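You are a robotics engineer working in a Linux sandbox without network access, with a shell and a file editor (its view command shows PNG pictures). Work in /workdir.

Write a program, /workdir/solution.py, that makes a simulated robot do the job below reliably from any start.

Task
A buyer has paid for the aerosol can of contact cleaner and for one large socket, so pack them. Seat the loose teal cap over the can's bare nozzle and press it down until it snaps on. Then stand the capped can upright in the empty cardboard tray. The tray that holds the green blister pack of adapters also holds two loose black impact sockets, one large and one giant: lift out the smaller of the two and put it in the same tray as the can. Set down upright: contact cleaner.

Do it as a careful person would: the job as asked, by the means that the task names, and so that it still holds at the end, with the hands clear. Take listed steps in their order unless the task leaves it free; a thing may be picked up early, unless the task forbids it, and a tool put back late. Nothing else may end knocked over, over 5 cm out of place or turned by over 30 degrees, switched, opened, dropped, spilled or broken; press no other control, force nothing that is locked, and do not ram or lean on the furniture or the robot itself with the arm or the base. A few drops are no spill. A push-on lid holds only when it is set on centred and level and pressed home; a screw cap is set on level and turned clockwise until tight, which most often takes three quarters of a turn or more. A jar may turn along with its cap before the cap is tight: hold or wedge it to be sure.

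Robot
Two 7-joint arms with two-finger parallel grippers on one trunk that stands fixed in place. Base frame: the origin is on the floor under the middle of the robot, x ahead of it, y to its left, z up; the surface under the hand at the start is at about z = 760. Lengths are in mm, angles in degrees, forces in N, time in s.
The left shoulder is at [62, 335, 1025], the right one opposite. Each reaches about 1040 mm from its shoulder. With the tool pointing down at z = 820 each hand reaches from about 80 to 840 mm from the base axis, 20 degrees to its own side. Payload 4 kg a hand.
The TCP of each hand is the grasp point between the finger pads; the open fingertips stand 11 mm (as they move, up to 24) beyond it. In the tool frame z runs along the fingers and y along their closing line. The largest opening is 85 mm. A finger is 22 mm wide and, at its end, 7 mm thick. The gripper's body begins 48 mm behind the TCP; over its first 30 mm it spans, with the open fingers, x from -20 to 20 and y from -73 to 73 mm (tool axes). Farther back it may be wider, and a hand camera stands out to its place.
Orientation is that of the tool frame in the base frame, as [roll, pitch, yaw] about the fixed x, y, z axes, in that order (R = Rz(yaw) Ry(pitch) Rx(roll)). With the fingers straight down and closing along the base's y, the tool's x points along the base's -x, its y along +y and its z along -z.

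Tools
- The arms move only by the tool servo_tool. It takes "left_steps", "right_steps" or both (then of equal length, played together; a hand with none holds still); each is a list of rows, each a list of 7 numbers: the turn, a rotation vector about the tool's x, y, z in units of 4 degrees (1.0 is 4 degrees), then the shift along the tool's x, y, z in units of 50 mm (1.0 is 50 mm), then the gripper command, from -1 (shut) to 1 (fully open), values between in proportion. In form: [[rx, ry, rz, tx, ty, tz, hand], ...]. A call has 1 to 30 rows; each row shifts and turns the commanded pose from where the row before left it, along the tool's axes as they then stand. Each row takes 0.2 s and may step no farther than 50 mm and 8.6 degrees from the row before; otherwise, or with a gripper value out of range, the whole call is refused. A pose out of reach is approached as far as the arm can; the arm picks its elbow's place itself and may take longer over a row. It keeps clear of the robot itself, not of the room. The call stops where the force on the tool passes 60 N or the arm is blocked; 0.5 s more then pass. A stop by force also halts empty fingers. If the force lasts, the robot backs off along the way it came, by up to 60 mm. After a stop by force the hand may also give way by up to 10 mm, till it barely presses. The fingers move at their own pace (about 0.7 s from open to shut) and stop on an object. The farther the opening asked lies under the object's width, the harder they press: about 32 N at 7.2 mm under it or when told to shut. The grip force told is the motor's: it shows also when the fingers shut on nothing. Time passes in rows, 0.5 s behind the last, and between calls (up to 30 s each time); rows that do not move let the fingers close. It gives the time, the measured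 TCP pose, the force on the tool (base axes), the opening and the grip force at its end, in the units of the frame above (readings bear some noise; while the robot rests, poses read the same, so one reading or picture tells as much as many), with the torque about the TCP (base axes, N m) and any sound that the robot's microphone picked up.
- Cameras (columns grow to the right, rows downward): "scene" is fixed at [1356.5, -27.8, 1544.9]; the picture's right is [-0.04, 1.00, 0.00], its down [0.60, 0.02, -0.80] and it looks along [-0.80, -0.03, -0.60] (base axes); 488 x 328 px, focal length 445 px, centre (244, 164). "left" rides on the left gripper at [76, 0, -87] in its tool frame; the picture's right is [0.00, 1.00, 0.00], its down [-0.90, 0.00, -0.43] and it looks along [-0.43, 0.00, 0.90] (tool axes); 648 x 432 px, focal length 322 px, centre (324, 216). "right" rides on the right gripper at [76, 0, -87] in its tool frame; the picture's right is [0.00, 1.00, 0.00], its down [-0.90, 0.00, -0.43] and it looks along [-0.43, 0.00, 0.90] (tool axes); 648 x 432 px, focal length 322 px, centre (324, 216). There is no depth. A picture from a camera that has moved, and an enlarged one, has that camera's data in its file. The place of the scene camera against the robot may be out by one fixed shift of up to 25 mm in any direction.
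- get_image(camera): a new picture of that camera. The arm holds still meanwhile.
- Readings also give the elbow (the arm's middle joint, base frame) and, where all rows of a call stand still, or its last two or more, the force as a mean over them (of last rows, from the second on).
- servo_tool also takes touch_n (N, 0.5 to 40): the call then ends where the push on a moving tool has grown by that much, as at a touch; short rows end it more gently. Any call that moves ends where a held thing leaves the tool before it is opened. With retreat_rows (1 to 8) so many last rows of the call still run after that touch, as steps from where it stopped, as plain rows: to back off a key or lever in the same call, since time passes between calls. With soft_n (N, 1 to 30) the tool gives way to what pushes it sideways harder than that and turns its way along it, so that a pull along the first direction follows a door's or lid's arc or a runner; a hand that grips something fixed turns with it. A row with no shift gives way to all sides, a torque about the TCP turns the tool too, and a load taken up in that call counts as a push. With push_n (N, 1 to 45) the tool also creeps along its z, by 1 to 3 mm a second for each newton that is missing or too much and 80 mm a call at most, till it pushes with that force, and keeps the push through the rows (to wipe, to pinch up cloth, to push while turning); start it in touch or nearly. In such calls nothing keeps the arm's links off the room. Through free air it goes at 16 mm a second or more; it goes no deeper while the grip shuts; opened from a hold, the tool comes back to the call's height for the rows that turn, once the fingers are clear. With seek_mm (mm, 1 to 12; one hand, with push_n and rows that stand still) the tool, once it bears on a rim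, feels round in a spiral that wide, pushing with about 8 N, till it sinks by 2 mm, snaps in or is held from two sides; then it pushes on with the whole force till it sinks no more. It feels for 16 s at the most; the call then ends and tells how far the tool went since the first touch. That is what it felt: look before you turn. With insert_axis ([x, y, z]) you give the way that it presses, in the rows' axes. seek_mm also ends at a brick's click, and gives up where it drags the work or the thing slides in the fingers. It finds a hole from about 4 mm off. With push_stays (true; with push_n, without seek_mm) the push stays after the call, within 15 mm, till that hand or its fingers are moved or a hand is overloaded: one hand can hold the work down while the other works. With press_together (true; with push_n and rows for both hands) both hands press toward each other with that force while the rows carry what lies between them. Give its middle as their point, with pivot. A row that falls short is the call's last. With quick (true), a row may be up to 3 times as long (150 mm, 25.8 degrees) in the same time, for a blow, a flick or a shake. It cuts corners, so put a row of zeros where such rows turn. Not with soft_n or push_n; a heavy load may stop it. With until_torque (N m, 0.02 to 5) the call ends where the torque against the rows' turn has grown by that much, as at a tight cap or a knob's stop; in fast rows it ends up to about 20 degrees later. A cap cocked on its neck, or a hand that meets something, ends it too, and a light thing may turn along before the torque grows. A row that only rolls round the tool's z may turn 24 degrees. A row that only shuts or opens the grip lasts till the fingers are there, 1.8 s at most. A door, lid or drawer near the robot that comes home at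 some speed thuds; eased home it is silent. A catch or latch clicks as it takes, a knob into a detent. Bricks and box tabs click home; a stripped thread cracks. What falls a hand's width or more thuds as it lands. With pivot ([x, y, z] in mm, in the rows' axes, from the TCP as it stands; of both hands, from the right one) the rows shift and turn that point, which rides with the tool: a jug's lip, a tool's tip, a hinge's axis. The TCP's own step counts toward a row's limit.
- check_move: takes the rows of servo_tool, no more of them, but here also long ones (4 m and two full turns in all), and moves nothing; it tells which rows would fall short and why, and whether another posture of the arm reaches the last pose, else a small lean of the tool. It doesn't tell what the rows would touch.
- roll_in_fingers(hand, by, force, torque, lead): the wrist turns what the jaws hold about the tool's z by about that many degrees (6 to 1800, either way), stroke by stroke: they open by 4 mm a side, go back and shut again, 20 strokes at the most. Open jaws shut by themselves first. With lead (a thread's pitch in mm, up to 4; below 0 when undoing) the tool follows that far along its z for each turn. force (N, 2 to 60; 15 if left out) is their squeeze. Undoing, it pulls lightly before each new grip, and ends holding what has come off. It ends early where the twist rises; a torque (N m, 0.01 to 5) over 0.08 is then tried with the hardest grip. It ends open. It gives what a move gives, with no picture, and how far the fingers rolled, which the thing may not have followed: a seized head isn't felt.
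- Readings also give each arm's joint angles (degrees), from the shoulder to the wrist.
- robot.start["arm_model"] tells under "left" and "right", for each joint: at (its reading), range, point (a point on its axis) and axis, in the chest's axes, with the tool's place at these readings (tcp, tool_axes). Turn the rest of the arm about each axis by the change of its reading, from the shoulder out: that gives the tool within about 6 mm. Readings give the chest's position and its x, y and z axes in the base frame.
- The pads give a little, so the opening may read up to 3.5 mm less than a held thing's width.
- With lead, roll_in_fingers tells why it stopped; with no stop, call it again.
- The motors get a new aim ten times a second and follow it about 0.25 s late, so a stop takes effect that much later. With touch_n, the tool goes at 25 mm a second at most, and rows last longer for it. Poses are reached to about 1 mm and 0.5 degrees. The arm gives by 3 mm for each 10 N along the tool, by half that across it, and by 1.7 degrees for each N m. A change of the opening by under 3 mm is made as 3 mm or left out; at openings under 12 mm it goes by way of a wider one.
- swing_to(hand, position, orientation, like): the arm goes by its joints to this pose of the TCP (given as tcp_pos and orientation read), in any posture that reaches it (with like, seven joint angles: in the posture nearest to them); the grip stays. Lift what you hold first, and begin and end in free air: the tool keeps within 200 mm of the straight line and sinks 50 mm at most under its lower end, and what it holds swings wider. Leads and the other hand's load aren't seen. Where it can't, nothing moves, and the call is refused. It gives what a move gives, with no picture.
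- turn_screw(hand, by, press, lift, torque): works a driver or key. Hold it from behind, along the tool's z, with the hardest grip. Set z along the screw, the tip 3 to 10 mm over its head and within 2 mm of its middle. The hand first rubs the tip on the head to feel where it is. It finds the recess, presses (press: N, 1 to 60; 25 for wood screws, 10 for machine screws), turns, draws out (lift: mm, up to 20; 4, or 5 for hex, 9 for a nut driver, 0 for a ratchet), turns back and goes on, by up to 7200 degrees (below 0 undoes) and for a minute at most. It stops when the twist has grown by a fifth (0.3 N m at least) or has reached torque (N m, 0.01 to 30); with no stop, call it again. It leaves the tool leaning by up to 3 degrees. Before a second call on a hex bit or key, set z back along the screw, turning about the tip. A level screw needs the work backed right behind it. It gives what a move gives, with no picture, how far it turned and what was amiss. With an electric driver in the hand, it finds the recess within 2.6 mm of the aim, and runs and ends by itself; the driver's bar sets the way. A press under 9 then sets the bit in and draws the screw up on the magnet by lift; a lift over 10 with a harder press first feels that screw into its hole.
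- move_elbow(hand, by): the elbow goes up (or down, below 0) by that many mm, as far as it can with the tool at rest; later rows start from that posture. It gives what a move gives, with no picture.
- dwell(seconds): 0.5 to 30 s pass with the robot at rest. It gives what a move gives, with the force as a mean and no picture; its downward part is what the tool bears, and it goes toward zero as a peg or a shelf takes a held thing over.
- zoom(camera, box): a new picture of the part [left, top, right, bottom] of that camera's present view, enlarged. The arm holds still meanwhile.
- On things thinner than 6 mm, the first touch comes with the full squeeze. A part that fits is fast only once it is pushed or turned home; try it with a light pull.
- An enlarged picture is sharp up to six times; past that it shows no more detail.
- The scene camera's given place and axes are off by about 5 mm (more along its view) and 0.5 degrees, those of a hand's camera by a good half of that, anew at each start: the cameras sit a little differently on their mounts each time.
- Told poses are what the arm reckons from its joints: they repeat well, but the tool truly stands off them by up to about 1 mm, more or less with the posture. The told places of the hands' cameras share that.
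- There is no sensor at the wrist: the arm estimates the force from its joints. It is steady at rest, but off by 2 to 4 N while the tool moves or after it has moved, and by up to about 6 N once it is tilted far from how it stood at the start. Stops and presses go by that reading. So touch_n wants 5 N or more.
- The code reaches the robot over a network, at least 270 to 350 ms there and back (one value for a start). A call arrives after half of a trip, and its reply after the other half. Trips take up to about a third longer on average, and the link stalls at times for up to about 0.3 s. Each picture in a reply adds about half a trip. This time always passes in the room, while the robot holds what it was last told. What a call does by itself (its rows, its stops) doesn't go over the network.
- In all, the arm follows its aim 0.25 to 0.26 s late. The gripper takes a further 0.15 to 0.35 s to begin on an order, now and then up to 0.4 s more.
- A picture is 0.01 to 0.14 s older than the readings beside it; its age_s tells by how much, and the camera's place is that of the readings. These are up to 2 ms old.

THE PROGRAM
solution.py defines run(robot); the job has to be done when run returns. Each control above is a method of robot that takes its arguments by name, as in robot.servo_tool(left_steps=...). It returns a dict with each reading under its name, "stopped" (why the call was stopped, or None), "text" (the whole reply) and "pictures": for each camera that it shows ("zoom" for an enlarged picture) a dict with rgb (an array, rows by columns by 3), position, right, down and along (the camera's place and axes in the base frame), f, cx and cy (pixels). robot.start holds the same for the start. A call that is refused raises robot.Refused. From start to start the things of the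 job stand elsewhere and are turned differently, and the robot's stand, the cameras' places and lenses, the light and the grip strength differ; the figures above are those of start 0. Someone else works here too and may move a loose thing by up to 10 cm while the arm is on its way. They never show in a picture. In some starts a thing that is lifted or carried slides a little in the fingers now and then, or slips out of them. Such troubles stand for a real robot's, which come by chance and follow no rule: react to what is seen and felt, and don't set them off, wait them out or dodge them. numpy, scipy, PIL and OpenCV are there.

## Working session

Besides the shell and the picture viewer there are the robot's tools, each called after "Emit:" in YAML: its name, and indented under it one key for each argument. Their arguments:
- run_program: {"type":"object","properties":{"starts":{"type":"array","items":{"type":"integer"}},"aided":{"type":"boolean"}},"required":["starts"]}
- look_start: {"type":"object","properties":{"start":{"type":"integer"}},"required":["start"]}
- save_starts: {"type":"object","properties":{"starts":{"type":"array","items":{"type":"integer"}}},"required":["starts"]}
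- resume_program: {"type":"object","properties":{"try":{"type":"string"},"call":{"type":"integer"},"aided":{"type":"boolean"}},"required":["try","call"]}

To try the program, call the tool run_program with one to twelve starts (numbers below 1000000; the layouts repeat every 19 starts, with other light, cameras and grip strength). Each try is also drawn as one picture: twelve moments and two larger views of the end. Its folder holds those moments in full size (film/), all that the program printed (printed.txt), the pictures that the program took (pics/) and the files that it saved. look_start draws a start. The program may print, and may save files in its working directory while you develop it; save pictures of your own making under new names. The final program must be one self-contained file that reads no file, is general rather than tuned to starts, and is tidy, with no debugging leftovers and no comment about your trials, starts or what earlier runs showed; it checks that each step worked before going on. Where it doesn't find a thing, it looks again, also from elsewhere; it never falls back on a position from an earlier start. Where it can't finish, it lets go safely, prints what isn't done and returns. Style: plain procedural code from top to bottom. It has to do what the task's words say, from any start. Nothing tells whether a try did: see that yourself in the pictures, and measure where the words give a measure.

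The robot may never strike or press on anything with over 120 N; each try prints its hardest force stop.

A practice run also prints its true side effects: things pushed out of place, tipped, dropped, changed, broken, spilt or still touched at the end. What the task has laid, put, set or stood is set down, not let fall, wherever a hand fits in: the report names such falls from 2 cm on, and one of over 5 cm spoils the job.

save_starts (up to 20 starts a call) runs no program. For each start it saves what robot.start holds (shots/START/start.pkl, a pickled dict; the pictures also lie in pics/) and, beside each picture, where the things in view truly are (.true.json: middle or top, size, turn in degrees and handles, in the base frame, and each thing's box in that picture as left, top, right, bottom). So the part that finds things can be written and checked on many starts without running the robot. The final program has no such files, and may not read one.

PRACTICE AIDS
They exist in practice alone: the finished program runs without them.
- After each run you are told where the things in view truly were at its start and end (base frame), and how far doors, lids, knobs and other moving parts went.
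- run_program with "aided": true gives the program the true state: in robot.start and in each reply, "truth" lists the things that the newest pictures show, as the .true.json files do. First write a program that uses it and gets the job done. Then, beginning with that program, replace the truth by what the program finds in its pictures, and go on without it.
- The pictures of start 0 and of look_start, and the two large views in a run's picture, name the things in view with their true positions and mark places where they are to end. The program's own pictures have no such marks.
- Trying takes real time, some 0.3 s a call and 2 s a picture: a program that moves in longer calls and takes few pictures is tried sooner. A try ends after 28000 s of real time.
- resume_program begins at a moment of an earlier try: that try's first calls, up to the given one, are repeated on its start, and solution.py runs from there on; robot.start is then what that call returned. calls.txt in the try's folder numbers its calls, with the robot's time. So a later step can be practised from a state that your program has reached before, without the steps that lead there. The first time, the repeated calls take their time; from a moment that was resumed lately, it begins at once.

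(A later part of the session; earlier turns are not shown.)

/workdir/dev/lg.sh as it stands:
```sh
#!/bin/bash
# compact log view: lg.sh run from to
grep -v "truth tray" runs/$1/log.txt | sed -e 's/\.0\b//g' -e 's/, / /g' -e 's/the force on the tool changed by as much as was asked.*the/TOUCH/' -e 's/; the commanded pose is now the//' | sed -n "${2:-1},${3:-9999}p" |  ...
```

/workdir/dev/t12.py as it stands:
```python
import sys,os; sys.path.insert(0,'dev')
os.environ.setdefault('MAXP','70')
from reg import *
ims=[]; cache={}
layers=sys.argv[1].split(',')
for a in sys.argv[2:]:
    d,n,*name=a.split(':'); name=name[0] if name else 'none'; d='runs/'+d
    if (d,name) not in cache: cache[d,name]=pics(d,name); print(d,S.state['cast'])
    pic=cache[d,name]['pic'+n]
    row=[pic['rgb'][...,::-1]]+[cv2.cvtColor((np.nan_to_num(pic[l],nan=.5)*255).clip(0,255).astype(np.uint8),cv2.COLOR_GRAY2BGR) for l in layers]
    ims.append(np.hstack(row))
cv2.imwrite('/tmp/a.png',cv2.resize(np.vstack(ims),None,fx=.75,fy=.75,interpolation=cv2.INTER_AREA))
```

```bash
cd /workdir && ls runs | tail -20; grep -l " pop" runs/*/log.txt; dev/lg.sh 030_start537 | sed -e 's/J \[[^]]*\]//' | cut -c1-150 | sed -n 1,140p
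```

```text
026_start45
026_start46
026_start47
026_start48
026_start49
026_start50
026_start51
026_start52
029_start45
029_start501
029_start521
029_start523
029_start524
029_start534
030_start45
030_start504
030_start508
030_start512
030_start534
030_start537
runs/015_start14/log.txt
runs/015_start15/log.txt
runs/016_start27/log.txt
runs/025_start42/log.txt
runs/030_start537/log.txt
        truth can [ 569. -147.  841.] tilt 0 yaw -19
        truth sock [637. 275. 792.] tilt 0 yaw -52
    t8.7 r [499.5 -279.8 1099.7] [0 25] F [0 2 -0.3] gap 85.3 0  el 1445  
        truth lid [ 510. -300.  783.] tilt 0 yaw -90
    t12.3 l [600.2 109.7 1120.1] [-84.8 55.1] F [0.6 -0.5 -1.5] gap 85.3 0  el 1367  
    t14.1 r [500.2 -280.2 1100.5] [7.2 25.2] F [-1.3 1.1 0.3] gap 85.3 0  el 1446  
   find_cap ['pic2' 890] -> None 0.0s
   find_cap ['pic2' 760] -> [512.1 -296 783 0 0] 0.0s
    t17.1 r [493.7 -322 985.2] [55.1 24.9] F [-0.2 0.2 0] gap 85.3 0.1  el 1425  
   find_cap ['pic3' 890] -> None 0.0s
   find_cap ['pic3' 760] -> [509.2 -297.1 783 0 0] 0.0s
    t21.8 r [486.7 -274.4 985] [-45.5 25.1] F [-0.2 -0.1 -0.4] gap 85.3 0  el 1432  
   find_cap ['pic4' 890] -> None 0.0s
   find_cap ['pic4' 760] -> [513.6 -298.1 783 0 0] 0.0s
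    t25.1 r [478.9 -302.3 985.1] [4.9 25.1] F [0.4 2 -0.3] gap 85.3 0.1  el 1443  
   find_cap ['pic5' 890] -> None 0.0s
   find_cap ['pic5' 760] -> [511.4 -299.5 783 0 0] 0.0s
   find_bare_can ['pic6'] -> [568.6 -151.4 760] 0.0s
   roomiest_yaw ['right' 'cap' 'pic5' [511.4 -299.5 783 0 0] [511.4 -299.5 790] 0 [568.6 -151.4 760]] -> 5 0.0s
    t28.4 r [511.2 -298.7 984.7] [4.6 -0.1] F [0.1 0.9 -1.4] gap 85.3 0.1  el 1412  
    t30.2 r [511.7 -300 859.7] [4.7 -0.1] F [0 -0.1 0.3] gap 85.3 0  el 1380  
   find_cap ['pic7' 760] -> [509.5 -300 783 0 0] 0.0s
    t34.4 r [511.6 -300.4 789.3] [4.7 -0.4] F [-1 -1.9 -0.2] gap 85.3 0.1  el 1350  
    t36.7 r [511.9 -300.3 790.5] [4.7 -0.3] F [-1.4 -1.5 1.6] gap 61.6 12  el 1350  
    t38.5 r [510.7 -299.6 984.2] [4.6 -0.3] F [0.3 0.6 -2.2] gap 61.6 11.8  el 1411  
        truth lid [ 509. -300.  977.] tilt 0 yaw -90
    t40.6 r [509.8 -173.1 995.4] [20.1 0.2] F [-0.3 0.1 -2.1] gap 61.6 12.1  el 1404  
        truth lid [ 508. -174.  988.] tilt 1 yaw -75
   find_close_cap ['pic8' 'arr' [509.8 -173.1 987.9 20.1 0]] -> [508.2 -174.6 985.7 20.1 4.6] 0.1s
   find_valve ['pic8' [568.6 -151.4 760]] -> [569.1 -146.9 760] 0.1s
    t43.1 r [571 -145 966.8] [20.2 -0] F [-0.5 0.6 0.1] gap 61.6 11.7  el 1365  
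        truth lid [ 570. -146.  959.] tilt 0 yaw -75
   find_bare_can ['pic9'] -> None 0.0s
    t48.5 r [572.2 -145.4 920.6] [19.7 -0] F [0.5 -1 0.6] gap 65.6 24.2  el 1355 : TOUCH 
        truth lid [ 571. -147.  914.] tilt 0 yaw -75
    t49.6 r [572.1 -145.4 920.7] [19.7 -0] F [0.7 -1 0.3] gap 65.6 24.3  el 1355  
    t53.1 r [573.2 -145.1 905.6] [20.1 0.4] F [-1.9 -1.6 15.3] gap 65.6 23.5  el 1352  snap
    t55.4 r [572.8 -145.1 905.7] [20.1 0.4] F [-0.4 0.1 0.4] gap 85.3 0  el 1352  pop
    t57.9 r [571.4 -145.7 966.5] [20.1 -0.1] F [-0.1 -0.8 -1.4] gap 85.3 0  el 1366  
    t59 r [571.1 -146 984.5] [20.1 -0.2] F [0.5 1 -0.5] gap 85.3 0  el 1369  
    t61.6 r [499.5 -278.8 1098.8] [6.9 25.3] F [0.3 0.5 0] gap 85.3 0.2  el 1445  
   find_tray ['pic10' [750 -300] 300 range(-90 90 15) 0.9] -> [799.3 -307.1 787 0.3 0] 1.1s
    t65.2 r [690 -311.3 1099.2] [2.1 24.7] F [-0.6 2 1.1] gap 85.3 0  el 1401  
   find_tray ['pic11' [799.3 -307.1 787 0.3 0] 132 range(-90 90 15) 0.7 0.7] -> [801.3 -309.1 787 -0.2 0] 0.6s
    t69.1 r [500.1 -281.5 1100.6] [7.3 25.2] F [0.5 1.1 -0.7] gap 85.3 0  el 1445  
   find_cap ['pic12' 890] -> [570.5 -146.5 913 0 0] 0.0s
    t71.4 r [540.7 -157.1 1042.2] [20 25] F [-1.3 0.8 0.2] gap 85.3 0.1  el 1436  
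   find_cap ['pic13' 890] -> [571 -146.1 913 0 0] 0.0s
   side_yaw [[571 -146.1 913 0 0]] -> 55.4 0.0s
    t73.1 r [540.5 -157.5 1059.8] [20 24.8] F [0.3 1.5 -0.3] gap 85.3 0.1  el 1437  
    t79.8 r [527.6 -210.5 1060.2] [55.4 69.8] F [0.1 2.1 -1.1] gap 85.3 0  el 1420  
    t81.9 r [526.1 -210.3 876.9] [55.5 69.9] F [-1.5 0.5 0.5] gap 85.3 0.1  el 1296  
   find_close_cap ['pic14' 'arr' [571 -146.1 913 55.4 0]] -> [573.3 -141.5 913 55.4 -1.4] 0.1s
    t84.9 r [568.8 -148.6 850.8] [55.5 69.9] F [-1.4 1.3 0.5] gap 85.3 0  el 1270  
    t86.8 r [568.7 -148.5 851] [55.5 69.9] F [-0.9 0.7 0.6] gap 65.6 23.6  el 1270  
   find_close_cap ['pic15' 'arr' [571 -146.1 913 55.5 0]] -> [573.6 -144 913.3 55.5 -1] 0.1s
    t89.8 r [569.4 -149.5 919.2] [55.5 69.8] F [-1 1.6 -3.4] gap 65.6 23.7  el 1332  
        truth can [ 571. -149.  860.] tilt 0 yaw -23
        truth lid [ 571. -149.  938.] tilt 0 yaw -78
   find_close_cap ['pic17' 'arr' [571.7 -147.1 981.2 55.5 0]] -> [573.2 -145.9 936.8 55.5 -0.6] 0.1s
    t91.6 r [568.7 -147.6 919.4] [55.5 69.8] F [-0.5 0.9 -3.9] gap 65.6 24  el 1332  
        truth can [ 570. -147.  860.] tilt 0 yaw -23
        truth lid [ 570. -147.  938.] tilt 0 yaw -78
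    t94.3 r [570 -148 899.9] [55.5 70] F [-0.4 0.5 -1.3] gap 65.6 24.5  el 1315  TOUCH  
        truth can [ 572. -147.  841.] tilt 0 yaw -23
        truth lid [ 571. -147.  919.] tilt 0 yaw -78
    t95.8 r [569 -148.2 899.8] [55.5 70.4] F [-0.3 0.3 -0.5] gap 65.6 24.1  el 1314  TOUCH  
        truth lid [ 570. -148.  919.] tilt 1 yaw -78
    t97.3 r [569.1 -148.3 899.7] [55.6 70.5] F [-0.9 2.2 0.1] gap 65.6 23.8  el 1312  TOUCH  
    t98.7 r [569.1 -148.3 899.8] [55.6 70] F [0.3 2.2 -0.5] gap 84.8 0  el 1314  
        truth lid [ 571. -147.  914.] tilt 0 yaw -77
PRINT Trying again: the can slid in the fingers
    t101 r [531.6 -202.3 923.3] [55.5 70] F [0.5 2.4 -0.1] gap 84.8 0.1  el 1339  
    t103.2 r [531.8 -202.5 985.2] [55.6 70] F [-1.2 1.9 -0.2] gap 84.8 0.1  el 1385  
    t104.4 r [531.1 -202.3 1060.2] [55.6 69.9] F [-0.3 1.3 -0.1] gap 84.8 0.1  el 1421  
    t111.9 r [691.6 -313.4 1099.7] [1.9 25.2] F [1 1.2 -1.7] gap 84.8 0  el 1400  
    t113 r [691.2 -312 1099.6] [2.3 24.7] F [-1.3 0.8 -0.3] gap 84.8 0.1  el 1398  
   find_tray ['pic18' [801.3 -309.1 787 -0.2 0] 132 range(-90 90 15) 0.7 0.7] -> [801.2 -309.4 787 -0 0] 0.4s
    t116.1 r [499.9 -279.8 1099.6] [6.8 25] F [1.2 1.5 0.6] gap 84.8 0.1  el 1446  
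   find_cap ['pic19' 890] -> [571.3 -146.4 913 0 0] 0.0s
    t118.6 r [541.1 -156.9 1044] [20.2 25.1] F [0.4 0.6 0.1] gap 84.8 0  el 1436  
   find_cap ['pic20' 890] -> [571.9 -146.7 913 0 0] 0.0s
   side_yaw [[571.9 -146.7 913 0 0]] -> 55.3 0.0s
    t120.3 r [541.1 -157.4 1059.5] [20.5 25.1] F [-1.3 0.5 -2.3] gap 84.8 0  el 1437  
    t127.7 r [527.3 -210.6 1059.8] [55.2 69.9] F [0.3 0.9 0.8] gap 84.8 0.1  el 1420  
    t129.6 r [527.1 -210.7 877] [55.2 70.1] F [-0.7 0.6 1.7] gap 84.8 0  el 1294  
   find_close_cap ['pic21' 'arr' [571.9 -146.7 913 55.3 0]] -> [574.2 -141.6 913 55.3 0.4] 0.1s
    t132.8 r [570.4 -149.2 849.9] [55.2 69.9] F [-1.3 1.4 -0.7] gap 84.8 0  el 1265  
    t134.5 r [570.9 -150.5 850.2] [55.2 70] F [-1.1 1.3 -0.6] gap 65.1 23.9  el 1265  
        truth can [ 573. -148.  841.] tilt 0 yaw -25
        truth lid [ 574. -148.  914.] tilt 0 yaw -79
   find_close_cap ['pic22' 'arr' [571.9 -146.7 913 55.2 0]] -> [576 -145.2 913.6 55.2 -0.7] 0.1s
    t137.6 r [570.9 -149.4 919.5] [55.2 69.9] F [-1.5 1.2 -3.4] gap 65.1 23.8  el 1328  
        truth can [ 573. -147.  910.] tilt 0 yaw -25
        truth lid [ 574. -147.  983.] tilt 0 yaw -79
   find_close_cap ['pic24' 'arr' [571.9 -145.6 982.3 55.2 0]] -> [576.5 -144.3 982.8 55.2 -0.1] 0.1s
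   side_yaw [[854.7 -313.1 724.4]] -> 1.6 0.0s
    t140.3 r [609.4 -171.1 919.7] [48 69.9] F [-1.7 2.3 -2.7] gap 65.1 23.4  el 1327  
        truth can [ 612. -169.  910.] tilt 0 yaw -32
        truth lid [ 613. -169.  984.] tilt 0 yaw -86
   find_close_cap ['pic26' 'arr' [610.9 -167.4 982.5 48 0]] -> [615 -167 982.7 48 3.5] 0.1s
   side_yaw [[854.7 -312 724.6]] -> 1.7 0.0s
    t142.9 r [649 -194.3 918.9] [40.7 70.2] F [-1.7 2.2 -2.2] gap 65.1 23.7  el 1323  
        truth can [ 652. -192.  910.] tilt 0 yaw -39
        truth lid [ 653. -193.  983.] tilt 0 yaw -94
   find_close_cap ['pic28' 'arr' [650.9 -190.8 981.7 40.7 0]] -> [654.9 -191.3 982.2 40.7 3.5] 0.1s
   side_yaw [[854.4 -311 724.4]] -> 1.7 0.0s
    t145.5 r [687.5 -215.9 919.8] [33.2 69.8] F [-1.7 1.1 -4] gap 65.1 23.7  el 1322  
        truth can [ 691. -215.  910.] tilt 0 yaw -46
        truth lid [ 691. -214.  984.] tilt 0 yaw -101
   find_close_cap ['pic30' 'arr' [689.9 -212.7 982.6 33.2 0]] -> [694.3 -212.5 983.5 33.2 -0.2] 0.1s
   side_yaw [[853.5 -311.4 723.9]] -> 1.7 0.0s
    t148.1 r [726.5 -238.5 918] [25.9 70.1] F [-0.2 1.2 -2] gap 65.1 23.8  el 1317  
        truth can [ 730. -238.  909.] tilt 0 yaw -54
        truth lid [ 730. -238.  982.] tilt 0 yaw -108
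   find_close_cap ['pic32' 'arr' [729.3 -235.7 980.8 25.9 0]] -> [733.3 -236.2 982 25.9 -0.8] 0.1s
   side_yaw [[853.5 -310.2 723.6]] -> 1.8 0.0s
    t151.5 r [857.4 -309 893.2] [1.5 70.9] F [2.4 3.4 10.8] gap 64.8 24.2  el 1264  
        truth can [ 831. -291.  843.] tilt 46 yaw -95
        truth lid [ 861. -310.  911.] tilt 8 yaw -146
    t152.5 r [858.3 -312.5 891.5] [1.3 71.2] F [5.6 1.7 19.1] gap 64.5 23.9  el 1261  
        truth can [ 831. -294.  842.] tilt 47 yaw -96
        truth lid [ 862. -313.  910.] tilt 9 yaw -146
    t154.1 r [858 -311.6 890.2] [1.6 71] F [-0.1 3 -0.5] gap 64.5 24  el 1262  the arm was blocked (hand on something outside); the comman 
        truth can [ 829. -293.  842.] tilt 48 yaw -97
        truth lid [ 863. -312.  909.] tilt 12 yaw -145
PRINT Trying again: the right arm was stopped
    t156.8 r [858.5 -312.9 983.4] [1.5 71] F [-0.5 1.9 -1] gap 58.9 21.4  el 1320  
        truth can [ 846. -318.  797.] tilt 90 yaw -131
        truth lid [ 865. -313. 1001.] tilt 13 yaw -145
    t157.9 r [857.9 -311.4 984.8] [1.5 71] F [-1.2 1 0.3] gap 58.9 21.2  el 1322  
    t160.5 r [569.8 -152 985.2] [55.1 70.3] F [0.2 0.9 -0.4] gap 58.9 21.1  el 1366  
        truth lid [ 574. -147. 1003.] tilt 14 yaw -92
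    t168.2 r [570.4 -151.1 836] [55.1 70.3] F [-0.6 0.6 -0.7] gap 58.9 21  el 1238  
        truth lid [ 575. -147.  853.] tilt 14 yaw -92
PRINT Trying again: nothing bears the held thing there
    t169.2 r [570.4 -151.1 835.9] [55.1 70.3] F [-0.6 0.6 -0.6] gap 58.9 21.1  el 1238  
PRINT Trying again: nothing bears the held thing there
    t170.3 r [570.4 -151.1 835.9] [55.1 70.3] F [-0.5 0.6 -0.6] gap 58.9 21.5  el 1238  
PRINT Trying again: nothing bears the held thing there
```

```bash
cd /workdir && for f in runs/0[12]*/log.txt runs/030*/log.txt; do n=$(grep -n " snap" $f | head -1 | cut -d: -f1); [ -n "$n" ] && { echo -n "$(dirname $f | cut -d/ -f2) | "; grep -E "^    t[0-9]" $f | grep -B2 -A1 -m1 " snap" | sed -e 's/J \[[^]]*\]//' | awk '{printf "z=%s Fz=%s gap=%s/%s %s%s%s | ", $5,$11,$13,$14, ($0~/TOUCH/?"T":""), ($0~/snap/?" SNAP":""), ($0~/pop/?" POP":"")}' | tr -d ']'; echo; }; done | tail -75
```

```text
010_start1 | z=995.4 Fz=-0.3 gap=61.6/13.4  | z=963.6 Fz=-1.0 gap=61.6/13.0  | z=919.2 Fz=-1.6 gap=66.0/29.6  SNAP | z=919.3 Fz=-2.7 gap=66.0/38.5  | 
010_start10 | z=921.4 Fz=2.6 gap=66.1/20.4  | z=921.5 Fz=1.6 gap=66.1/25.2  | z=907.8 Fz=14.3 gap=66.1/25.9  SNAP | z=907.7 Fz=0.0 gap=84.7/0.0  | 
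010_start13 | z=921.1 Fz=2.0 gap=64.9/15.4  | z=921.2 Fz=1.2 gap=64.9/25.4  | z=907.1 Fz=20.4 gap=64.9/25.4  SNAP | z=907.4 Fz=-1.3 gap=84.9/0.0  | 
010_start18 | z=921.5 Fz=2.4 gap=66.0/38.7  | z=921.5 Fz=2.0 gap=66.0/39.0  | z=920.2 Fz=1.7 gap=66.0/39.1  SNAP | z=919.9 Fz=0.9 gap=85.2/0.1  | 
010_start4 | z=921.7 Fz=1.7 gap=65.3/16.7  | z=921.8 Fz=1.0 gap=65.3/22.4  | z=909.3 Fz=20.1 gap=64.7/22.3  SNAP | z=909.1 Fz=-0.1 gap=85.2/0.2  | 
010_start6 | z=920.4 Fz=4.3 gap=65.2/20.6  | z=920.3 Fz=4.6 gap=65.2/20.0  | z=905.9 Fz=20.1 gap=64.8/19.4  SNAP | z=905.4 Fz=3.8 gap=85.3/0.1  | 
014_start4 | z=920.4 Fz=1.1 gap=65.7/22.8  | z=920.4 Fz=1.0 gap=65.7/22.9  | z=906.0 Fz=18.4 gap=65.3/23.2  SNAP | z=905.4 Fz=1.7 gap=85.2/0.1  | 
015_start1 | z=920.2 Fz=0.6 gap=65.5/29.0  | z=920.3 Fz=-0.3 gap=65.5/38.5  | z=907.8 Fz=23.0 gap=64.8/36.5  SNAP | z=908.0 Fz=-1.2 gap=84.8/0.2  | 
015_start12 | z=921.5 Fz=1.9 gap=65.3/30.7  | z=921.6 Fz=1.4 gap=65.3/42.5  | z=920.1 Fz=1.9 gap=65.3/42.6  SNAP | z=920.0 Fz=1.4 gap=85.1/0.0  | 
015_start13 | z=924.2 Fz=1.2 gap=64.9/16.0  | z=924.3 Fz=-0.1 gap=64.9/25.6  | z=910.1 Fz=17.3 gap=64.9/25.8  SNAP | z=910.3 Fz=-1.5 gap=84.9/0.0  | 
015_start14 | z=921.1 Fz=1.3 gap=65.5/14.8  | z=921.2 Fz=0.7 gap=65.5/20.1  | z=905.6 Fz=18.5 gap=65.2/20.1  SNAP | z=905.8 Fz=1.5 gap=85.1/0.1  POP | 
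015_start15 | z=994.9 Fz=0.3 gap=61.6/10.9  | z=962.7 Fz=1.9 gap=61.6/10.7  | z=920.7 Fz=0.7 gap=65.4/26.1  SNAP | z=920.7 Fz=-0.3 gap=65.4/26.0  | 
015_start4 | z=924.9 Fz=0.5 gap=64.7/16.2  | z=925.0 Fz=-0.2 gap=64.7/22.8  | z=912.1 Fz=21.2 gap=64.7/22.6  SNAP | z=912.2 Fz=0.1 gap=85.2/0.0  | 
016_start15 | z=920.9 Fz=2.6 gap=65.7/25.6  | z=921.0 Fz=2.5 gap=65.7/25.9  | z=906.7 Fz=23.2 gap=65.4/26.0  SNAP | z=906.8 Fz=1.0 gap=85.1/0.0  | 
016_start16 | z=920.3 Fz=1.1 gap=66.0/36.6  | z=920.3 Fz=1.0 gap=66.0/36.6  | z=915.2 Fz=-0.4 gap=65.7/36.8  SNAP | z=916.5 Fz=-0.6 gap=85.2/0.0  | 
016_start17 | z=922.1 Fz=2.0 gap=65.2/24.7  | z=922.1 Fz=1.4 gap=65.2/38.1  | z=920.0 Fz=2.3 gap=65.2/37.1  SNAP | z=920.1 Fz=1.3 gap=84.8/0.1  | 
016_start20 | z=995.1 Fz=-0.4 gap=61.6/13.0  | z=962.9 Fz=1.1 gap=61.6/12.4  | z=919.3 Fz=-1.3 gap=65.6/30.8  SNAP | z=919.3 Fz=-2.2 gap=65.6/30.7  | 
016_start22 | z=922.1 Fz=-1.0 gap=65.3/21.2  | z=922.2 Fz=-1.3 gap=65.3/30.5  | z=918.0 Fz=0.0 gap=64.7/29.6  SNAP | z=917.8 Fz=-1.1 gap=84.8/0.1  | 
016_start24 | z=921.0 Fz=0.9 gap=65.6/26.6  | z=921.1 Fz=0.7 gap=65.6/41.3  | z=920.1 Fz=0.0 gap=65.6/40.4  SNAP | z=920.2 Fz=-0.3 gap=85.2/0.0  | 
016_start26 | z=922.3 Fz=0.9 gap=65.6/33.8  | z=922.4 Fz=0.6 gap=65.6/33.3  | z=910.2 Fz=20.5 gap=65.3/33.5  SNAP | z=910.3 Fz=1.2 gap=85.2/0.0  | 
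016_start27 | z=921.0 Fz=0.6 gap=66.0/20.6  | z=921.0 Fz=0.4 gap=66.0/20.8  | z=905.0 Fz=16.5 gap=66.0/20.2  SNAP | z=905.1 Fz=0.8 gap=85.2/0.1  POP | 
019_start16 | z=920.4 Fz=0.8 gap=65.3/36.3  | z=920.5 Fz=0.6 gap=65.3/36.2  | z=919.4 Fz=1.0 gap=65.3/36.0  SNAP | z=919.1 Fz=-0.2 gap=85.2/0.1  | 
019_start22 | z=920.9 Fz=-0.4 gap=65.5/20.4  | z=921.0 Fz=-1.2 gap=65.5/30.2  | z=908.4 Fz=20.3 gap=64.7/29.5  SNAP | z=908.4 Fz=-0.8 gap=84.8/0.0  | 
019_start26 | 
019_start28 | z=923.9 Fz=3.3 gap=64.8/19.4  | z=923.9 Fz=2.9 gap=64.8/19.2  | z=908.1 Fz=18.5 gap=64.8/19.7  SNAP | z=908.2 Fz=3.6 gap=85.2/0.0  | 
019_start30 | z=920.4 Fz=1.5 gap=64.8/18.4  | z=920.7 Fz=0.9 gap=64.8/23.4  | z=910.0 Fz=21.7 gap=64.8/23.7  SNAP | z=909.5 Fz=1.9 gap=85.1/0.0  | 
019_start33 | z=921.7 Fz=1.5 gap=66.0/40.6  | z=921.7 Fz=1.3 gap=66.0/41.0  | z=919.9 Fz=0.9 gap=66.0/40.6  SNAP | z=920.0 Fz=-1.0 gap=85.2/0.1  | 
021_start19 | z=924.4 Fz=1.9 gap=64.8/26.0  | z=924.4 Fz=1.5 gap=64.8/26.7  | z=908.4 Fz=17.4 gap=64.8/25.8  SNAP | z=908.6 Fz=0.4 gap=84.8/0.0  | 
021_start21 | z=920.8 Fz=-2.2 gap=64.9/18.1  | z=920.9 Fz=-2.3 gap=64.9/17.5  | z=905.8 Fz=12.5 gap=64.9/18.0  SNAP | z=905.8 Fz=-2.5 gap=85.3/0.1  | 
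021_start23 | z=921.0 Fz=0.7 gap=66.0/24.0  | z=921.1 Fz=-0.1 gap=66.0/33.5  | z=908.6 Fz=20.8 gap=66.0/33.4  SNAP | z=908.7 Fz=-0.3 gap=85.2/0.1  | 
021_start25 | z=921.7 Fz=0.6 gap=65.5/33.0  | z=921.7 Fz=0.5 gap=65.5/32.7  | z=910.3 Fz=18.1 gap=64.8/33.1  SNAP | z=910.3 Fz=-0.6 gap=84.7/0.0  | 
021_start29 | z=922.5 Fz=-2.6 gap=65.9/31.9  | z=922.6 Fz=-3.0 gap=65.9/32.1  | z=914.4 Fz=18.3 gap=65.9/32.1  SNAP | z=913.5 Fz=-2.6 gap=84.7/0.1  | 
021_start31 | z=921.5 Fz=0.7 gap=65.1/21.9  | z=921.7 Fz=-0.3 gap=65.1/31.8  | z=918.8 Fz=0.6 gap=64.8/31.2  SNAP | z=918.7 Fz=-0.2 gap=84.7/0.1  | 
021_start32 | z=920.3 Fz=0.5 gap=65.0/24.8  | z=920.4 Fz=-0.2 gap=65.0/38.5  | z=919.3 Fz=-0.1 gap=65.0/38.1  SNAP | z=919.3 Fz=-0.1 gap=85.1/0.0  | 
021_start34 | z=994.8 Fz=-1.8 gap=61.2/10.6  | z=966.4 Fz=-0.7 gap=61.2/10.5  | z=923.5 Fz=-0.5 gap=64.8/22.6  SNAP | z=923.6 Fz=-0.5 gap=64.8/32.7  | 
022_start35 | z=920.2 Fz=2.3 gap=66.1/28.8  | z=920.3 Fz=1.8 gap=66.1/42.9  | z=919.2 Fz=1.3 gap=66.1/42.8  SNAP | z=918.8 Fz=0.4 gap=85.1/0.2  | 
022_start36 | z=921.3 Fz=1.3 gap=64.8/20.3  | z=921.6 Fz=1.8 gap=64.8/29.3  | z=918.1 Fz=-2.8 gap=64.8/29.7  SNAP | z=919.7 Fz=0.3 gap=84.8/0.1  | 
022_start37 | z=920.2 Fz=1.9 gap=65.7/28.4  | z=920.3 Fz=1.1 gap=65.7/41.6  | z=919.2 Fz=0.5 gap=65.7/42.3  SNAP | z=918.2 Fz=-0.8 gap=85.2/0.1  | 
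022_start38 | z=922.1 Fz=0.6 gap=65.1/33.0  | z=922.1 Fz=0.3 gap=65.1/32.9  | z=918.8 Fz=-1.9 gap=65.1/32.2  SNAP | z=920.4 Fz=0.8 gap=84.6/0.0  | 
023_start25 | z=920.5 Fz=0.3 gap=65.5/33.1  | z=920.5 Fz=0.3 gap=65.5/32.8  | z=909.1 Fz=18.8 gap=64.8/32.7  SNAP | z=908.7 Fz=-1.3 gap=84.7/0.0  | 
023_start35 | z=921.3 Fz=1.3 gap=66.1/28.9  | z=921.4 Fz=0.5 gap=66.1/42.8  | z=920.6 Fz=1.0 gap=66.1/42.8  SNAP | z=919.5 Fz=-0.2 gap=85.1/0.1  | 
023_start36 | z=921.4 Fz=2.3 gap=64.8/20.4  | z=921.8 Fz=1.8 gap=64.8/29.3  | z=918.0 Fz=-2.6 gap=64.8/29.2  SNAP | z=919.2 Fz=0.3 gap=84.8/0.1  | 
023_start37 | z=920.9 Fz=2.9 gap=66.0/31.5  | z=920.9 Fz=2.8 gap=66.0/42.3  | z=917.9 Fz=-4.9 gap=66.0/41.8  SNAP | z=919.8 Fz=1.5 gap=85.2/0.1  | 
024_start25 | z=922.0 Fz=0.1 gap=66.1/32.9  | z=922.1 Fz=1.1 gap=66.1/33.1  | z=910.2 Fz=18.6 gap=66.1/33.3  SNAP | z=909.1 Fz=-0.7 gap=84.7/0.0  | 
024_start35 | z=920.0 Fz=2.3 gap=66.1/29.1  | z=920.1 Fz=1.5 gap=66.1/42.6  | z=919.3 Fz=2.3 gap=66.1/42.9  SNAP | z=919.4 Fz=1.0 gap=85.1/0.0  | 
024_start36 | z=920.8 Fz=2.7 gap=64.8/20.3  | z=921.1 Fz=1.9 gap=64.8/28.8  | z=917.1 Fz=-3.1 gap=64.8/29.9  SNAP | z=918.9 Fz=-0.2 gap=84.8/0.0  | 
024_start37 | z=921.5 Fz=2.6 gap=66.0/32.1  | z=921.5 Fz=2.0 gap=66.0/41.8  | z=920.6 Fz=0.9 gap=66.0/42.6  SNAP | z=920.5 Fz=1.3 gap=85.2/0.0  | 
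025_start39 | z=995.0 Fz=-1.7 gap=61.2/12.8  | z=964.7 Fz=-1.0 gap=61.2/13.3  | z=920.2 Fz=-2.4 gap=65.7/25.6  SNAP | z=920.3 Fz=-3.8 gap=65.7/31.6  | 
025_start40 | z=919.7 Fz=3.3 gap=65.0/17.3  | z=919.8 Fz=2.8 gap=65.0/27.9  | z=906.2 Fz=23.0 gap=65.0/28.7  SNAP | z=906.2 Fz=3.1 gap=84.7/0.1  | 
025_start41 | z=920.5 Fz=1.1 gap=65.3/32.3  | z=920.5 Fz=0.8 gap=65.3/33.3  | z=912.4 Fz=2.0 gap=64.7/31.7  SNAP | z=911.4 Fz=0.4 gap=84.8/0.1  | 
025_start42 | z=920.7 Fz=1.8 gap=64.8/25.1  | z=920.7 Fz=1.5 gap=64.8/24.4  | z=907.0 Fz=17.6 gap=64.8/24.2  SNAP | z=906.9 Fz=-0.7 gap=85.2/0.0  | 
025_start43 | z=920.2 Fz=0.0 gap=65.7/22.3  | z=920.2 Fz=-0.1 gap=65.7/21.7  | z=906.1 Fz=12.9 gap=65.7/21.8  SNAP | z=906.2 Fz=-2.5 gap=85.2/0.0  | 
025_start44 | z=922.2 Fz=2.2 gap=64.8/13.4  | z=922.3 Fz=1.4 gap=64.8/21.6  | z=909.1 Fz=17.7 gap=64.8/21.9  SNAP | z=909.1 Fz=2.0 gap=85.1/0.0  | 
026_start45 | z=920.7 Fz=0.5 gap=64.7/24.0  | z=920.8 Fz=-0.4 gap=64.7/35.1  | z=919.4 Fz=0.2 gap=64.7/35.7  SNAP | z=919.0 Fz=-1.5 gap=84.8/0.1  | 
026_start46 | z=921.6 Fz=2.9 gap=65.6/23.1  | z=921.7 Fz=2.4 gap=65.6/35.0  | z=913.9 Fz=1.6 gap=65.3/34.3  SNAP | z=913.8 Fz=0.6 gap=85.1/0.1  | 
026_start47 | z=921.4 Fz=0.8 gap=64.8/16.1  | z=921.7 Fz=0.3 gap=64.8/23.1  | z=908.4 Fz=20.4 gap=64.8/24.0  SNAP | z=908.6 Fz=0.7 gap=85.2/0.0  | 
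026_start48 | z=920.4 Fz=3.0 gap=66.0/42.1  | z=920.4 Fz=2.8 gap=66.0/41.6  | z=919.4 Fz=3.7 gap=66.0/41.8  SNAP | z=918.0 Fz=1.1 gap=85.1/0.1  | 
026_start49 | z=921.3 Fz=6.0 gap=64.8/19.9  | z=921.3 Fz=6.1 gap=64.8/31.7  | z=918.4 Fz=1.3 gap=64.8/31.9  SNAP | z=918.6 Fz=2.3 gap=84.8/0.0  | 
026_start50 | z=920.6 Fz=1.4 gap=65.7/28.0  | z=920.6 Fz=1.0 gap=65.7/27.9  | z=909.3 Fz=17.9 gap=64.8/27.1  SNAP | z=909.3 Fz=0.3 gap=84.9/0.0  | 
026_start51 | z=924.8 Fz=2.4 gap=64.8/30.0  | z=924.8 Fz=2.4 gap=64.8/42.8  | z=923.8 Fz=1.3 gap=64.8/43.1  SNAP | z=923.4 Fz=-0.8 gap=85.3/0.1  | 
026_start52 | z=927.4 Fz=0.0 gap=64.8/25.3  | z=927.8 Fz=-0.8 gap=64.8/41.8  | z=926.8 Fz=0.1 gap=64.8/41.2  SNAP | z=925.6 Fz=-1.1 gap=85.2/0.0  | 
029_start45 | z=920.5 Fz=-0.7 gap=64.7/22.2  | z=920.6 Fz=-1.2 gap=64.7/35.6  | z=919.2 Fz=1.0 gap=64.7/35.2  SNAP | z=918.3 Fz=-0.7 gap=84.8/0.1  | 
029_start501 | z=921.5 Fz=1.3 gap=65.0/21.2  | z=921.5 Fz=0.9 gap=65.0/21.9  | z=907.5 Fz=17.3 gap=65.0/21.5  SNAP | z=907.6 Fz=0.3 gap=85.1/0.0  | 
029_start521 | z=922.3 Fz=1.0 gap=66.0/41.5  | z=922.3 Fz=0.9 gap=66.0/41.6  | z=921.6 Fz=1.9 gap=66.0/41.4  SNAP | z=920.2 Fz=-0.4 gap=85.2/0.1  | 
029_start523 | z=920.7 Fz=2.3 gap=66.1/25.7  | z=920.7 Fz=1.9 gap=66.1/25.9  | z=906.8 Fz=15.5 gap=66.1/26.2  SNAP | z=906.7 Fz=2.4 gap=84.7/0.0  | 
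029_start524 | z=921.0 Fz=1.5 gap=64.7/17.0  | z=921.1 Fz=1.1 gap=64.7/28.0  | z=913.2 Fz=21.8 gap=64.7/28.5  SNAP | z=913.3 Fz=0.7 gap=84.6/0.1  | 
029_start534 | z=995.4 Fz=-1.2 gap=61.1/9.7  | z=967.0 Fz=2.3 gap=61.1/9.6  | z=925.1 Fz=-1.1 gap=64.7/20.7  SNAP | z=925.4 Fz=-1.9 gap=64.7/34.3  | 
030_start45 | z=920.9 Fz=0.9 gap=64.7/22.0  | z=921.0 Fz=0.0 gap=64.7/34.7  | z=919.9 Fz=0.3 gap=64.7/35.6  SNAP | z=918.8 Fz=-2.0 gap=84.8/0.1  | 
030_start504 | z=920.7 Fz=2.6 gap=65.9/37.7  | z=920.8 Fz=1.4 gap=65.9/37.6  | z=915.4 Fz=23.0 gap=65.9/37.6  SNAP | z=914.4 Fz=1.5 gap=85.3/0.0  | 
030_start508 | z=922.4 Fz=2.2 gap=66.0/23.6  | z=922.4 Fz=1.9 gap=66.0/23.8  | z=906.2 Fz=16.9 gap=66.0/24.3  SNAP | z=906.3 Fz=1.0 gap=84.7/0.1  | 
030_start512 | z=921.4 Fz=1.3 gap=66.0/40.0  | z=921.4 Fz=1.0 gap=66.0/40.0  | z=911.6 Fz=21.7 gap=66.0/40.1  SNAP | z=911.4 Fz=0.3 gap=85.1/0.0  | 
030_start534 | z=929.9 Fz=-0.1 gap=64.7/21.4  | z=930.1 Fz=-0.7 gap=64.7/34.0  | z=929.0 Fz=-0.2 gap=64.7/33.8  SNAP | z=928.1 Fz=-0.8 gap=84.8/0.0  | 
030_start537 | z=920.6 Fz=0.6 gap=65.6/24.2  | z=920.7 Fz=0.3 gap=65.6/24.3  | z=905.6 Fz=15.3 gap=65.6/23.5  SNAP | z=905.7 Fz=0.4 gap=85.3/0.0  POP | 
```

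```bash
cd /workdir && grep -B6 -A6 " pop" runs/025_start42/log.txt | sed -e 's/J \[[^]]*\]//' | cut -c1-150; cat runs/030_start537/calls.txt | sed -n 15,40p | cut -c1-200
```

```text
    t130.9 r [718.6, -294.8, 918.5] [25.1, 70.2] F [1.1, 0.6, -4.5] gap 65.6 24.4  el 1313  
        truth can [ 721. -293.  909.] tilt 0 yaw -168.0
        truth lid [ 721. -293.  980.] tilt 0 yaw -78.0
   find_close_cap ['pic29', 'arr', [721.9, -293.6, 981.3, 25.1, 0.0]] -> [726.5, -290.6, 977.8, 25.1, -1.6] 0.1s
   side_yaw [[906.1, -358.6, 723.7]] -> -1.6 0.0s
FORCED slide 2
    t135.8 r [761.1, -309.3, 919.6] [19.2, 70.1] F [1.7, -0.2, -1.5] gap 51.6 0.0  el 1307  pop, thud
        truth can [ 803. -281.  797.] tilt 90 yaw 96.0
        truth tray [ 855. -362.  764.] tilt None yaw -91.0
        truth lid [ 920. -276.  796.] tilt 90 yaw -94.0
   find_close_cap ['pic31', 'arr', [764.5, -308.4, 982.4, 19.2, 0.0]] -> None 0.1s
PRINT Trying again: the held thing slipped out
    t138.6 r [761.2, -309.3, 919.7] [19.2, 70.1] F [1.6, -0.2, -1.6] gap 85.2 0.0  el 1307  
15 30.5 s get_image
16 34.4 s servo_tool
17 36.7 s servo_tool
18 38.5 s servo_tool
19 40.6 s servo_tool
20 41.0 s get_image
21 43.1 s servo_tool
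22 43.4 s get_image
23 48.5 s servo_tool
24 49.6 s servo_tool
25 53.1 s servo_tool
26 55.4 s servo_tool
27 57.9 s servo_tool
28 59.0 s servo_tool
29 61.6 s servo_tool
30 62.0 s get_image
31 65.2 s servo_tool
32 65.6 s get_image
33 69.1 s servo_tool
34 69.4 s get_image
35 71.4 s servo_tool
36 71.8 s get_image
37 73.1 s servo_tool
38 79.8 s swing_to
39 81.9 s servo_tool
40 82.2 s get_image
```

```bash
cd /workdir && for r in 030_start534 030_start504; do echo == $r; grep -nE "find_tray|truth tray|PRINT" runs/$r/log.txt | head -12 | cut -c1-170; done; cat dev/t19.py; cat dev/reg.py | head -50
```

```text
== 030_start534
2:        truth tray [ 800. -260.  764.] tilt None yaw -90.0
46:   find_tray ['pic10', [750, -300], 300, range(-90, 90, 15), 0.9] -> None 0.7s
47:   find_tray ['pic11', [750, -300], 300, range(-90, 90, 15), 0.9] -> [762.0, -300.2, 787.0, -89.5, 0.0] 0.7s
49:   find_tray ['pic12', [762.0, -300.2, 787.0, -89.5, 0.0], 132, range(-90, 90, 15), 0.7, 0.7] -> None 0.5s
50:PRINT Trying again: the tray isn't where it was seen
52:   find_tray ['pic13', [750, -300], 300, range(-90, 90, 15), 0.9] -> None 1.0s
53:   find_tray ['pic14', [750, -300], 300, range(-90, 90, 15), 0.9] -> [808.3, -261.3, 787.0, -0.2, 0.0] 0.7s
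55:   find_tray ['pic15', [808.3, -261.3, 787.0, -0.2, 0.0], 132, range(-90, 90, 15), 0.7, 0.7] -> None 0.5s
56:PRINT Trying again: the tray isn't where it was seen
58:   find_tray ['pic16', [750, -300], 300, range(-90, 90, 15), 0.9] -> None 0.6s
59:   find_tray ['pic17', [750, -300], 300, range(-90, 90, 15), 0.9] -> [762.2, -300.0, 787.0, -89.6, 0.0] 1.2s
61:   find_tray ['pic18', [762.2, -300.0, 787.0, -89.6, 0.0], 132, range(-90, 90, 15), 0.7, 0.7] -> None 0.6s
== 030_start504
2:        truth tray [ 750. -360.  764.] tilt None yaw -90.0
45:   find_tray ['pic10', [750, -300], 300, range(-90, 90, 15), 0.9] -> None 0.9s
46:   find_tray ['pic11', [750, -300], 300, range(-90, 90, 15), 0.9] -> None 1.0s
48:   find_tray ['pic12', [750, -300], 300, range(-90, 90, 15), 0.9] -> [756.4, -359.9, 787.0, -1.0, 0.0] 1.1s
50:   find_tray ['pic13', [756.4, -359.9, 787.0, -1.0, 0.0], 132, range(-90, 90, 15), 0.7, 0.7] -> None 0.6s
51:PRINT Trying again: the tray isn't where it was seen
53:   find_tray ['pic14', [750, -300], 300, range(-90, 90, 15), 0.9] -> None 0.7s
54:   find_tray ['pic15', [750, -300], 300, range(-90, 90, 15), 0.9] -> None 0.9s
56:   find_tray ['pic16', [750, -300], 300, range(-90, 90, 15), 0.9] -> [757.2, -358.6, 787.0, -0.4, 0.0] 1.0s
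58:   find_tray ['pic17', [757.2, -358.6, 787.0, -0.4, 0.0], 132, range(-90, 90, 15), 0.7, 0.7] -> None 0.7s
59:PRINT Trying again: the tray isn't where it was seen
61:   find_tray ['pic18', [750, -300], 300, range(-90, 90, 15), 0.9] -> None 0.9s
import sys,os; sys.path.insert(0,'dev')
from reg import *
for d in sorted(glob.glob('runs/030_*')):
    P=pics(d,'none'); out=[]
    for n in sorted({re.search(r'pic\d+',l)[0] for l in open(d+'/log.txt') if 'find_tray' in l and 'range' in l},key=lambda s:int(s[3:]))[:6]:
        if n not in P or not glob.glob(d+'/p%03d_right.pkl'%int(n[3:])): continue
        pic=P[n]; t=np.r_[pic['T']['tray']['c'][:2],787,0,0]
        p,s=S.fit_outline(pic,'card',S.TRAY_SHAPE,t,[0,1,3],(15,8,6))
        out.append('%s f%d off%d s%.2f b%.2f'%(n[3:],pic['f'],t[0]-pic['position'][0]+32,s,S.filled(pic,'card',S.TRAY_SHAPE,p)))
    print(d[5:],' | '.join(out))
"""replays the finder calls of logged runs on the saved pictures, optionally with a synthetic camera change"""
import sys,glob,pickle,re,ast,collections,types,os,numpy as np,cv2
from multiprocessing import Pool
SRC=os.environ.get('SRC','src')
S=types.ModuleType('S'); exec(''.join(open(SRC+'/'+f).read() for f in ['a_head.py','b_geom.py','c_see.py']),S.__dict__)
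FX={'none':(1,1,1,0,0),'warm':(1.25,1,0.85,0,0),'cold':(0.78,1,1.25,0,0),'mag':(1.12,0.95,1.15,0,0),'green':(0.9,1.08,0.9,0,0),
    'bright':(1.25,1.25,1.25,0,0),'dark':(.6,.6,.6,0,0),'blur':(1,1,1,1.1,0),'grain':(1,1,1,0,7)}
def fx(rgb,name,rng):
    r,g,b,bl,n=FX[name]
    if name=='none': return rgb
    im=rgb.astype(np.float32)*np.float32([r,g,b])
    if bl: im=cv2.GaussianBlur(im,(0,0),bl)
    if n: im=im+rng.normal(0,n,im.shape)
    return im.clip(0,255).round().astype(np.uint8)
def pics(d,name):
    S.state['cast']={}; rng=np.random.default_rng(0); out={}
    for f in sorted(glob.glob(d+'/p[0-9]*.pkl'))[:int(os.environ.get('MAXP',60))]:
        p=pickle.load(open(f,'rb')); h=p['cam']; r=p['r']
        ax=S.Rotation.from_euler('xyz',r[h+'_orientation'],degrees=True).as_matrix()
        pic=S.add_layers(dict(p['pic'],rgb=fx(p['pic']['rgb'],name,rng)),h,np.array(r[h+'_tcp_pos']),ax,r[h+'_finger_gap'])
        pic['ax']=ax; pic['T']=p['T']
        out['pic%d'%int(os.path.basename(f)[1:4])]=pic
    return out
def one(job):
    d,name=job; P=pics(d,name); res=[]
    for line in open(d+'/log.txt'):
        m=re.match(r'\s+(find_\w+) (\[.*\]) -> (.*) [\d.]+s$',line)
        if not m: continue
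        fn=m[1]
        try: a=eval(m[2].replace("'arr'","None")); old=eval(m[3])
        except Exception: continue
        if a[0] not in P or not hasattr(S,fn): continue
        pic=P[a[0]]; args=[np.array(x,float) if isinstance(x,list) else x for x in a[1:]]
        if fn=='find_close_cap': args[0]=S.SQUEEZED_CAP_SHAPE if pic['ax'][2,2]<-0.85 else S.CAP_AND_BAND_SHAPE
        try: new=getattr(S,fn)(pic,*args)
        except Exception as e: res.append((fn,'err',0,d,a[0],repr(e))); continue
        k='both' if old is not None and new is not None else 'lost' if old is not None else 'gain' if new is not None else 'none'
        res.append((fn,k,float(np.linalg.norm(np.array(old[:3])-new[:3])) if k=='both' else 0,d,a[0],None if new is None else np.round(new,1).tolist()))
    return res
if __name__=='__main__':
    names=sys.argv[1].split(','); dirs=sys.argv[2:]
    for name in names:
        with Pool(2) as p: res=sum(p.map(one,[(d,name) for d in dirs]),[])
        print('==',name)
        for fn in sorted({r[0] for r in res}):
            rs=[r for r in res if r[0]==fn]; c=collections.Counter(r[1] for r in rs); dev=[r[2] for r in rs if r[1]=='both'] or [0]
            print('  %-19s'%fn,' '.join('%s %d'%kv for kv in sorted(c.items())),' dev med %.1f p95 %.1f max %.1f'%(np.median(dev),np.percentile(dev,95),max(dev)),
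                  ' '.join(r[3].split('start')[1]+':'+r[4][3:] for r in rs if r[1] in('lost','err') or r[2]>(25 if fn in('find_pack','find_tray') else 8))[:110])
```

```bash
cd /workdir && python dev/t12.py card 030_start534:15 030_start504:13 030_start537:11 && python dev/t19.py
```

```text
runs/030_start534 {'left': array([1.026964 , 1.0025294, 0.9705748], dtype=float32), 'right': array([1.0335219, 1.0049219, 0.9614805], dtype=float32)}
runs/030_start504 {'left': array([1.0579472 , 0.99708974, 0.9450477 ], dtype=float32), 'right': array([1.0370743, 0.9957187, 0.9674706], dtype=float32)}
runs/030_start537 {'left': array([1.0112069 , 1.0091989 , 0.97945595], dtype=float32), 'right': array([1.0190471, 1.008134 , 0.9728714], dtype=float32)}
030_start45 10 f322 off348 s0.42 b0.99 | 12 f322 off109 s0.82 b1.00 | 19 f322 off106 s0.78 b1.00 | 37 f322 off110 s0.80 b0.87 | 58 f322 off106 s0.75 b0.84
030_start504 10 f322 off248 s0.40 b1.00 | 12 f322 off47 s0.50 b1.00 | 13 f322 off103 s0.62 b1.00 | 14 f322 off248 s0.40 b1.00
030_start508 10 f322 off250 s0.59 b1.00 | 11 f322 off111 s0.94 b1.00 | 29 f322 off109 s0.89 b0.87 | 43 f322 off113 s0.82 b0.84
030_start512 10 f322 off347 s0.43 b1.00 | 12 f322 off99 s0.91 b1.00 | 30 f322 off106 s0.95 b0.87 | 48 f322 off107 s0.93 b0.85
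030_start534 10 f322 off300 s0.38 b0.99 | 12 f322 off150 s0.54 b0.99 | 13 f322 off299 s0.42 b0.99 | 15 f322 off102 s0.64 b1.00
030_start537 10 f322 off300 s0.50 b0.97 | 11 f322 off109 s0.98 b0.99 | 18 f322 off108 s1.00 b0.99
```

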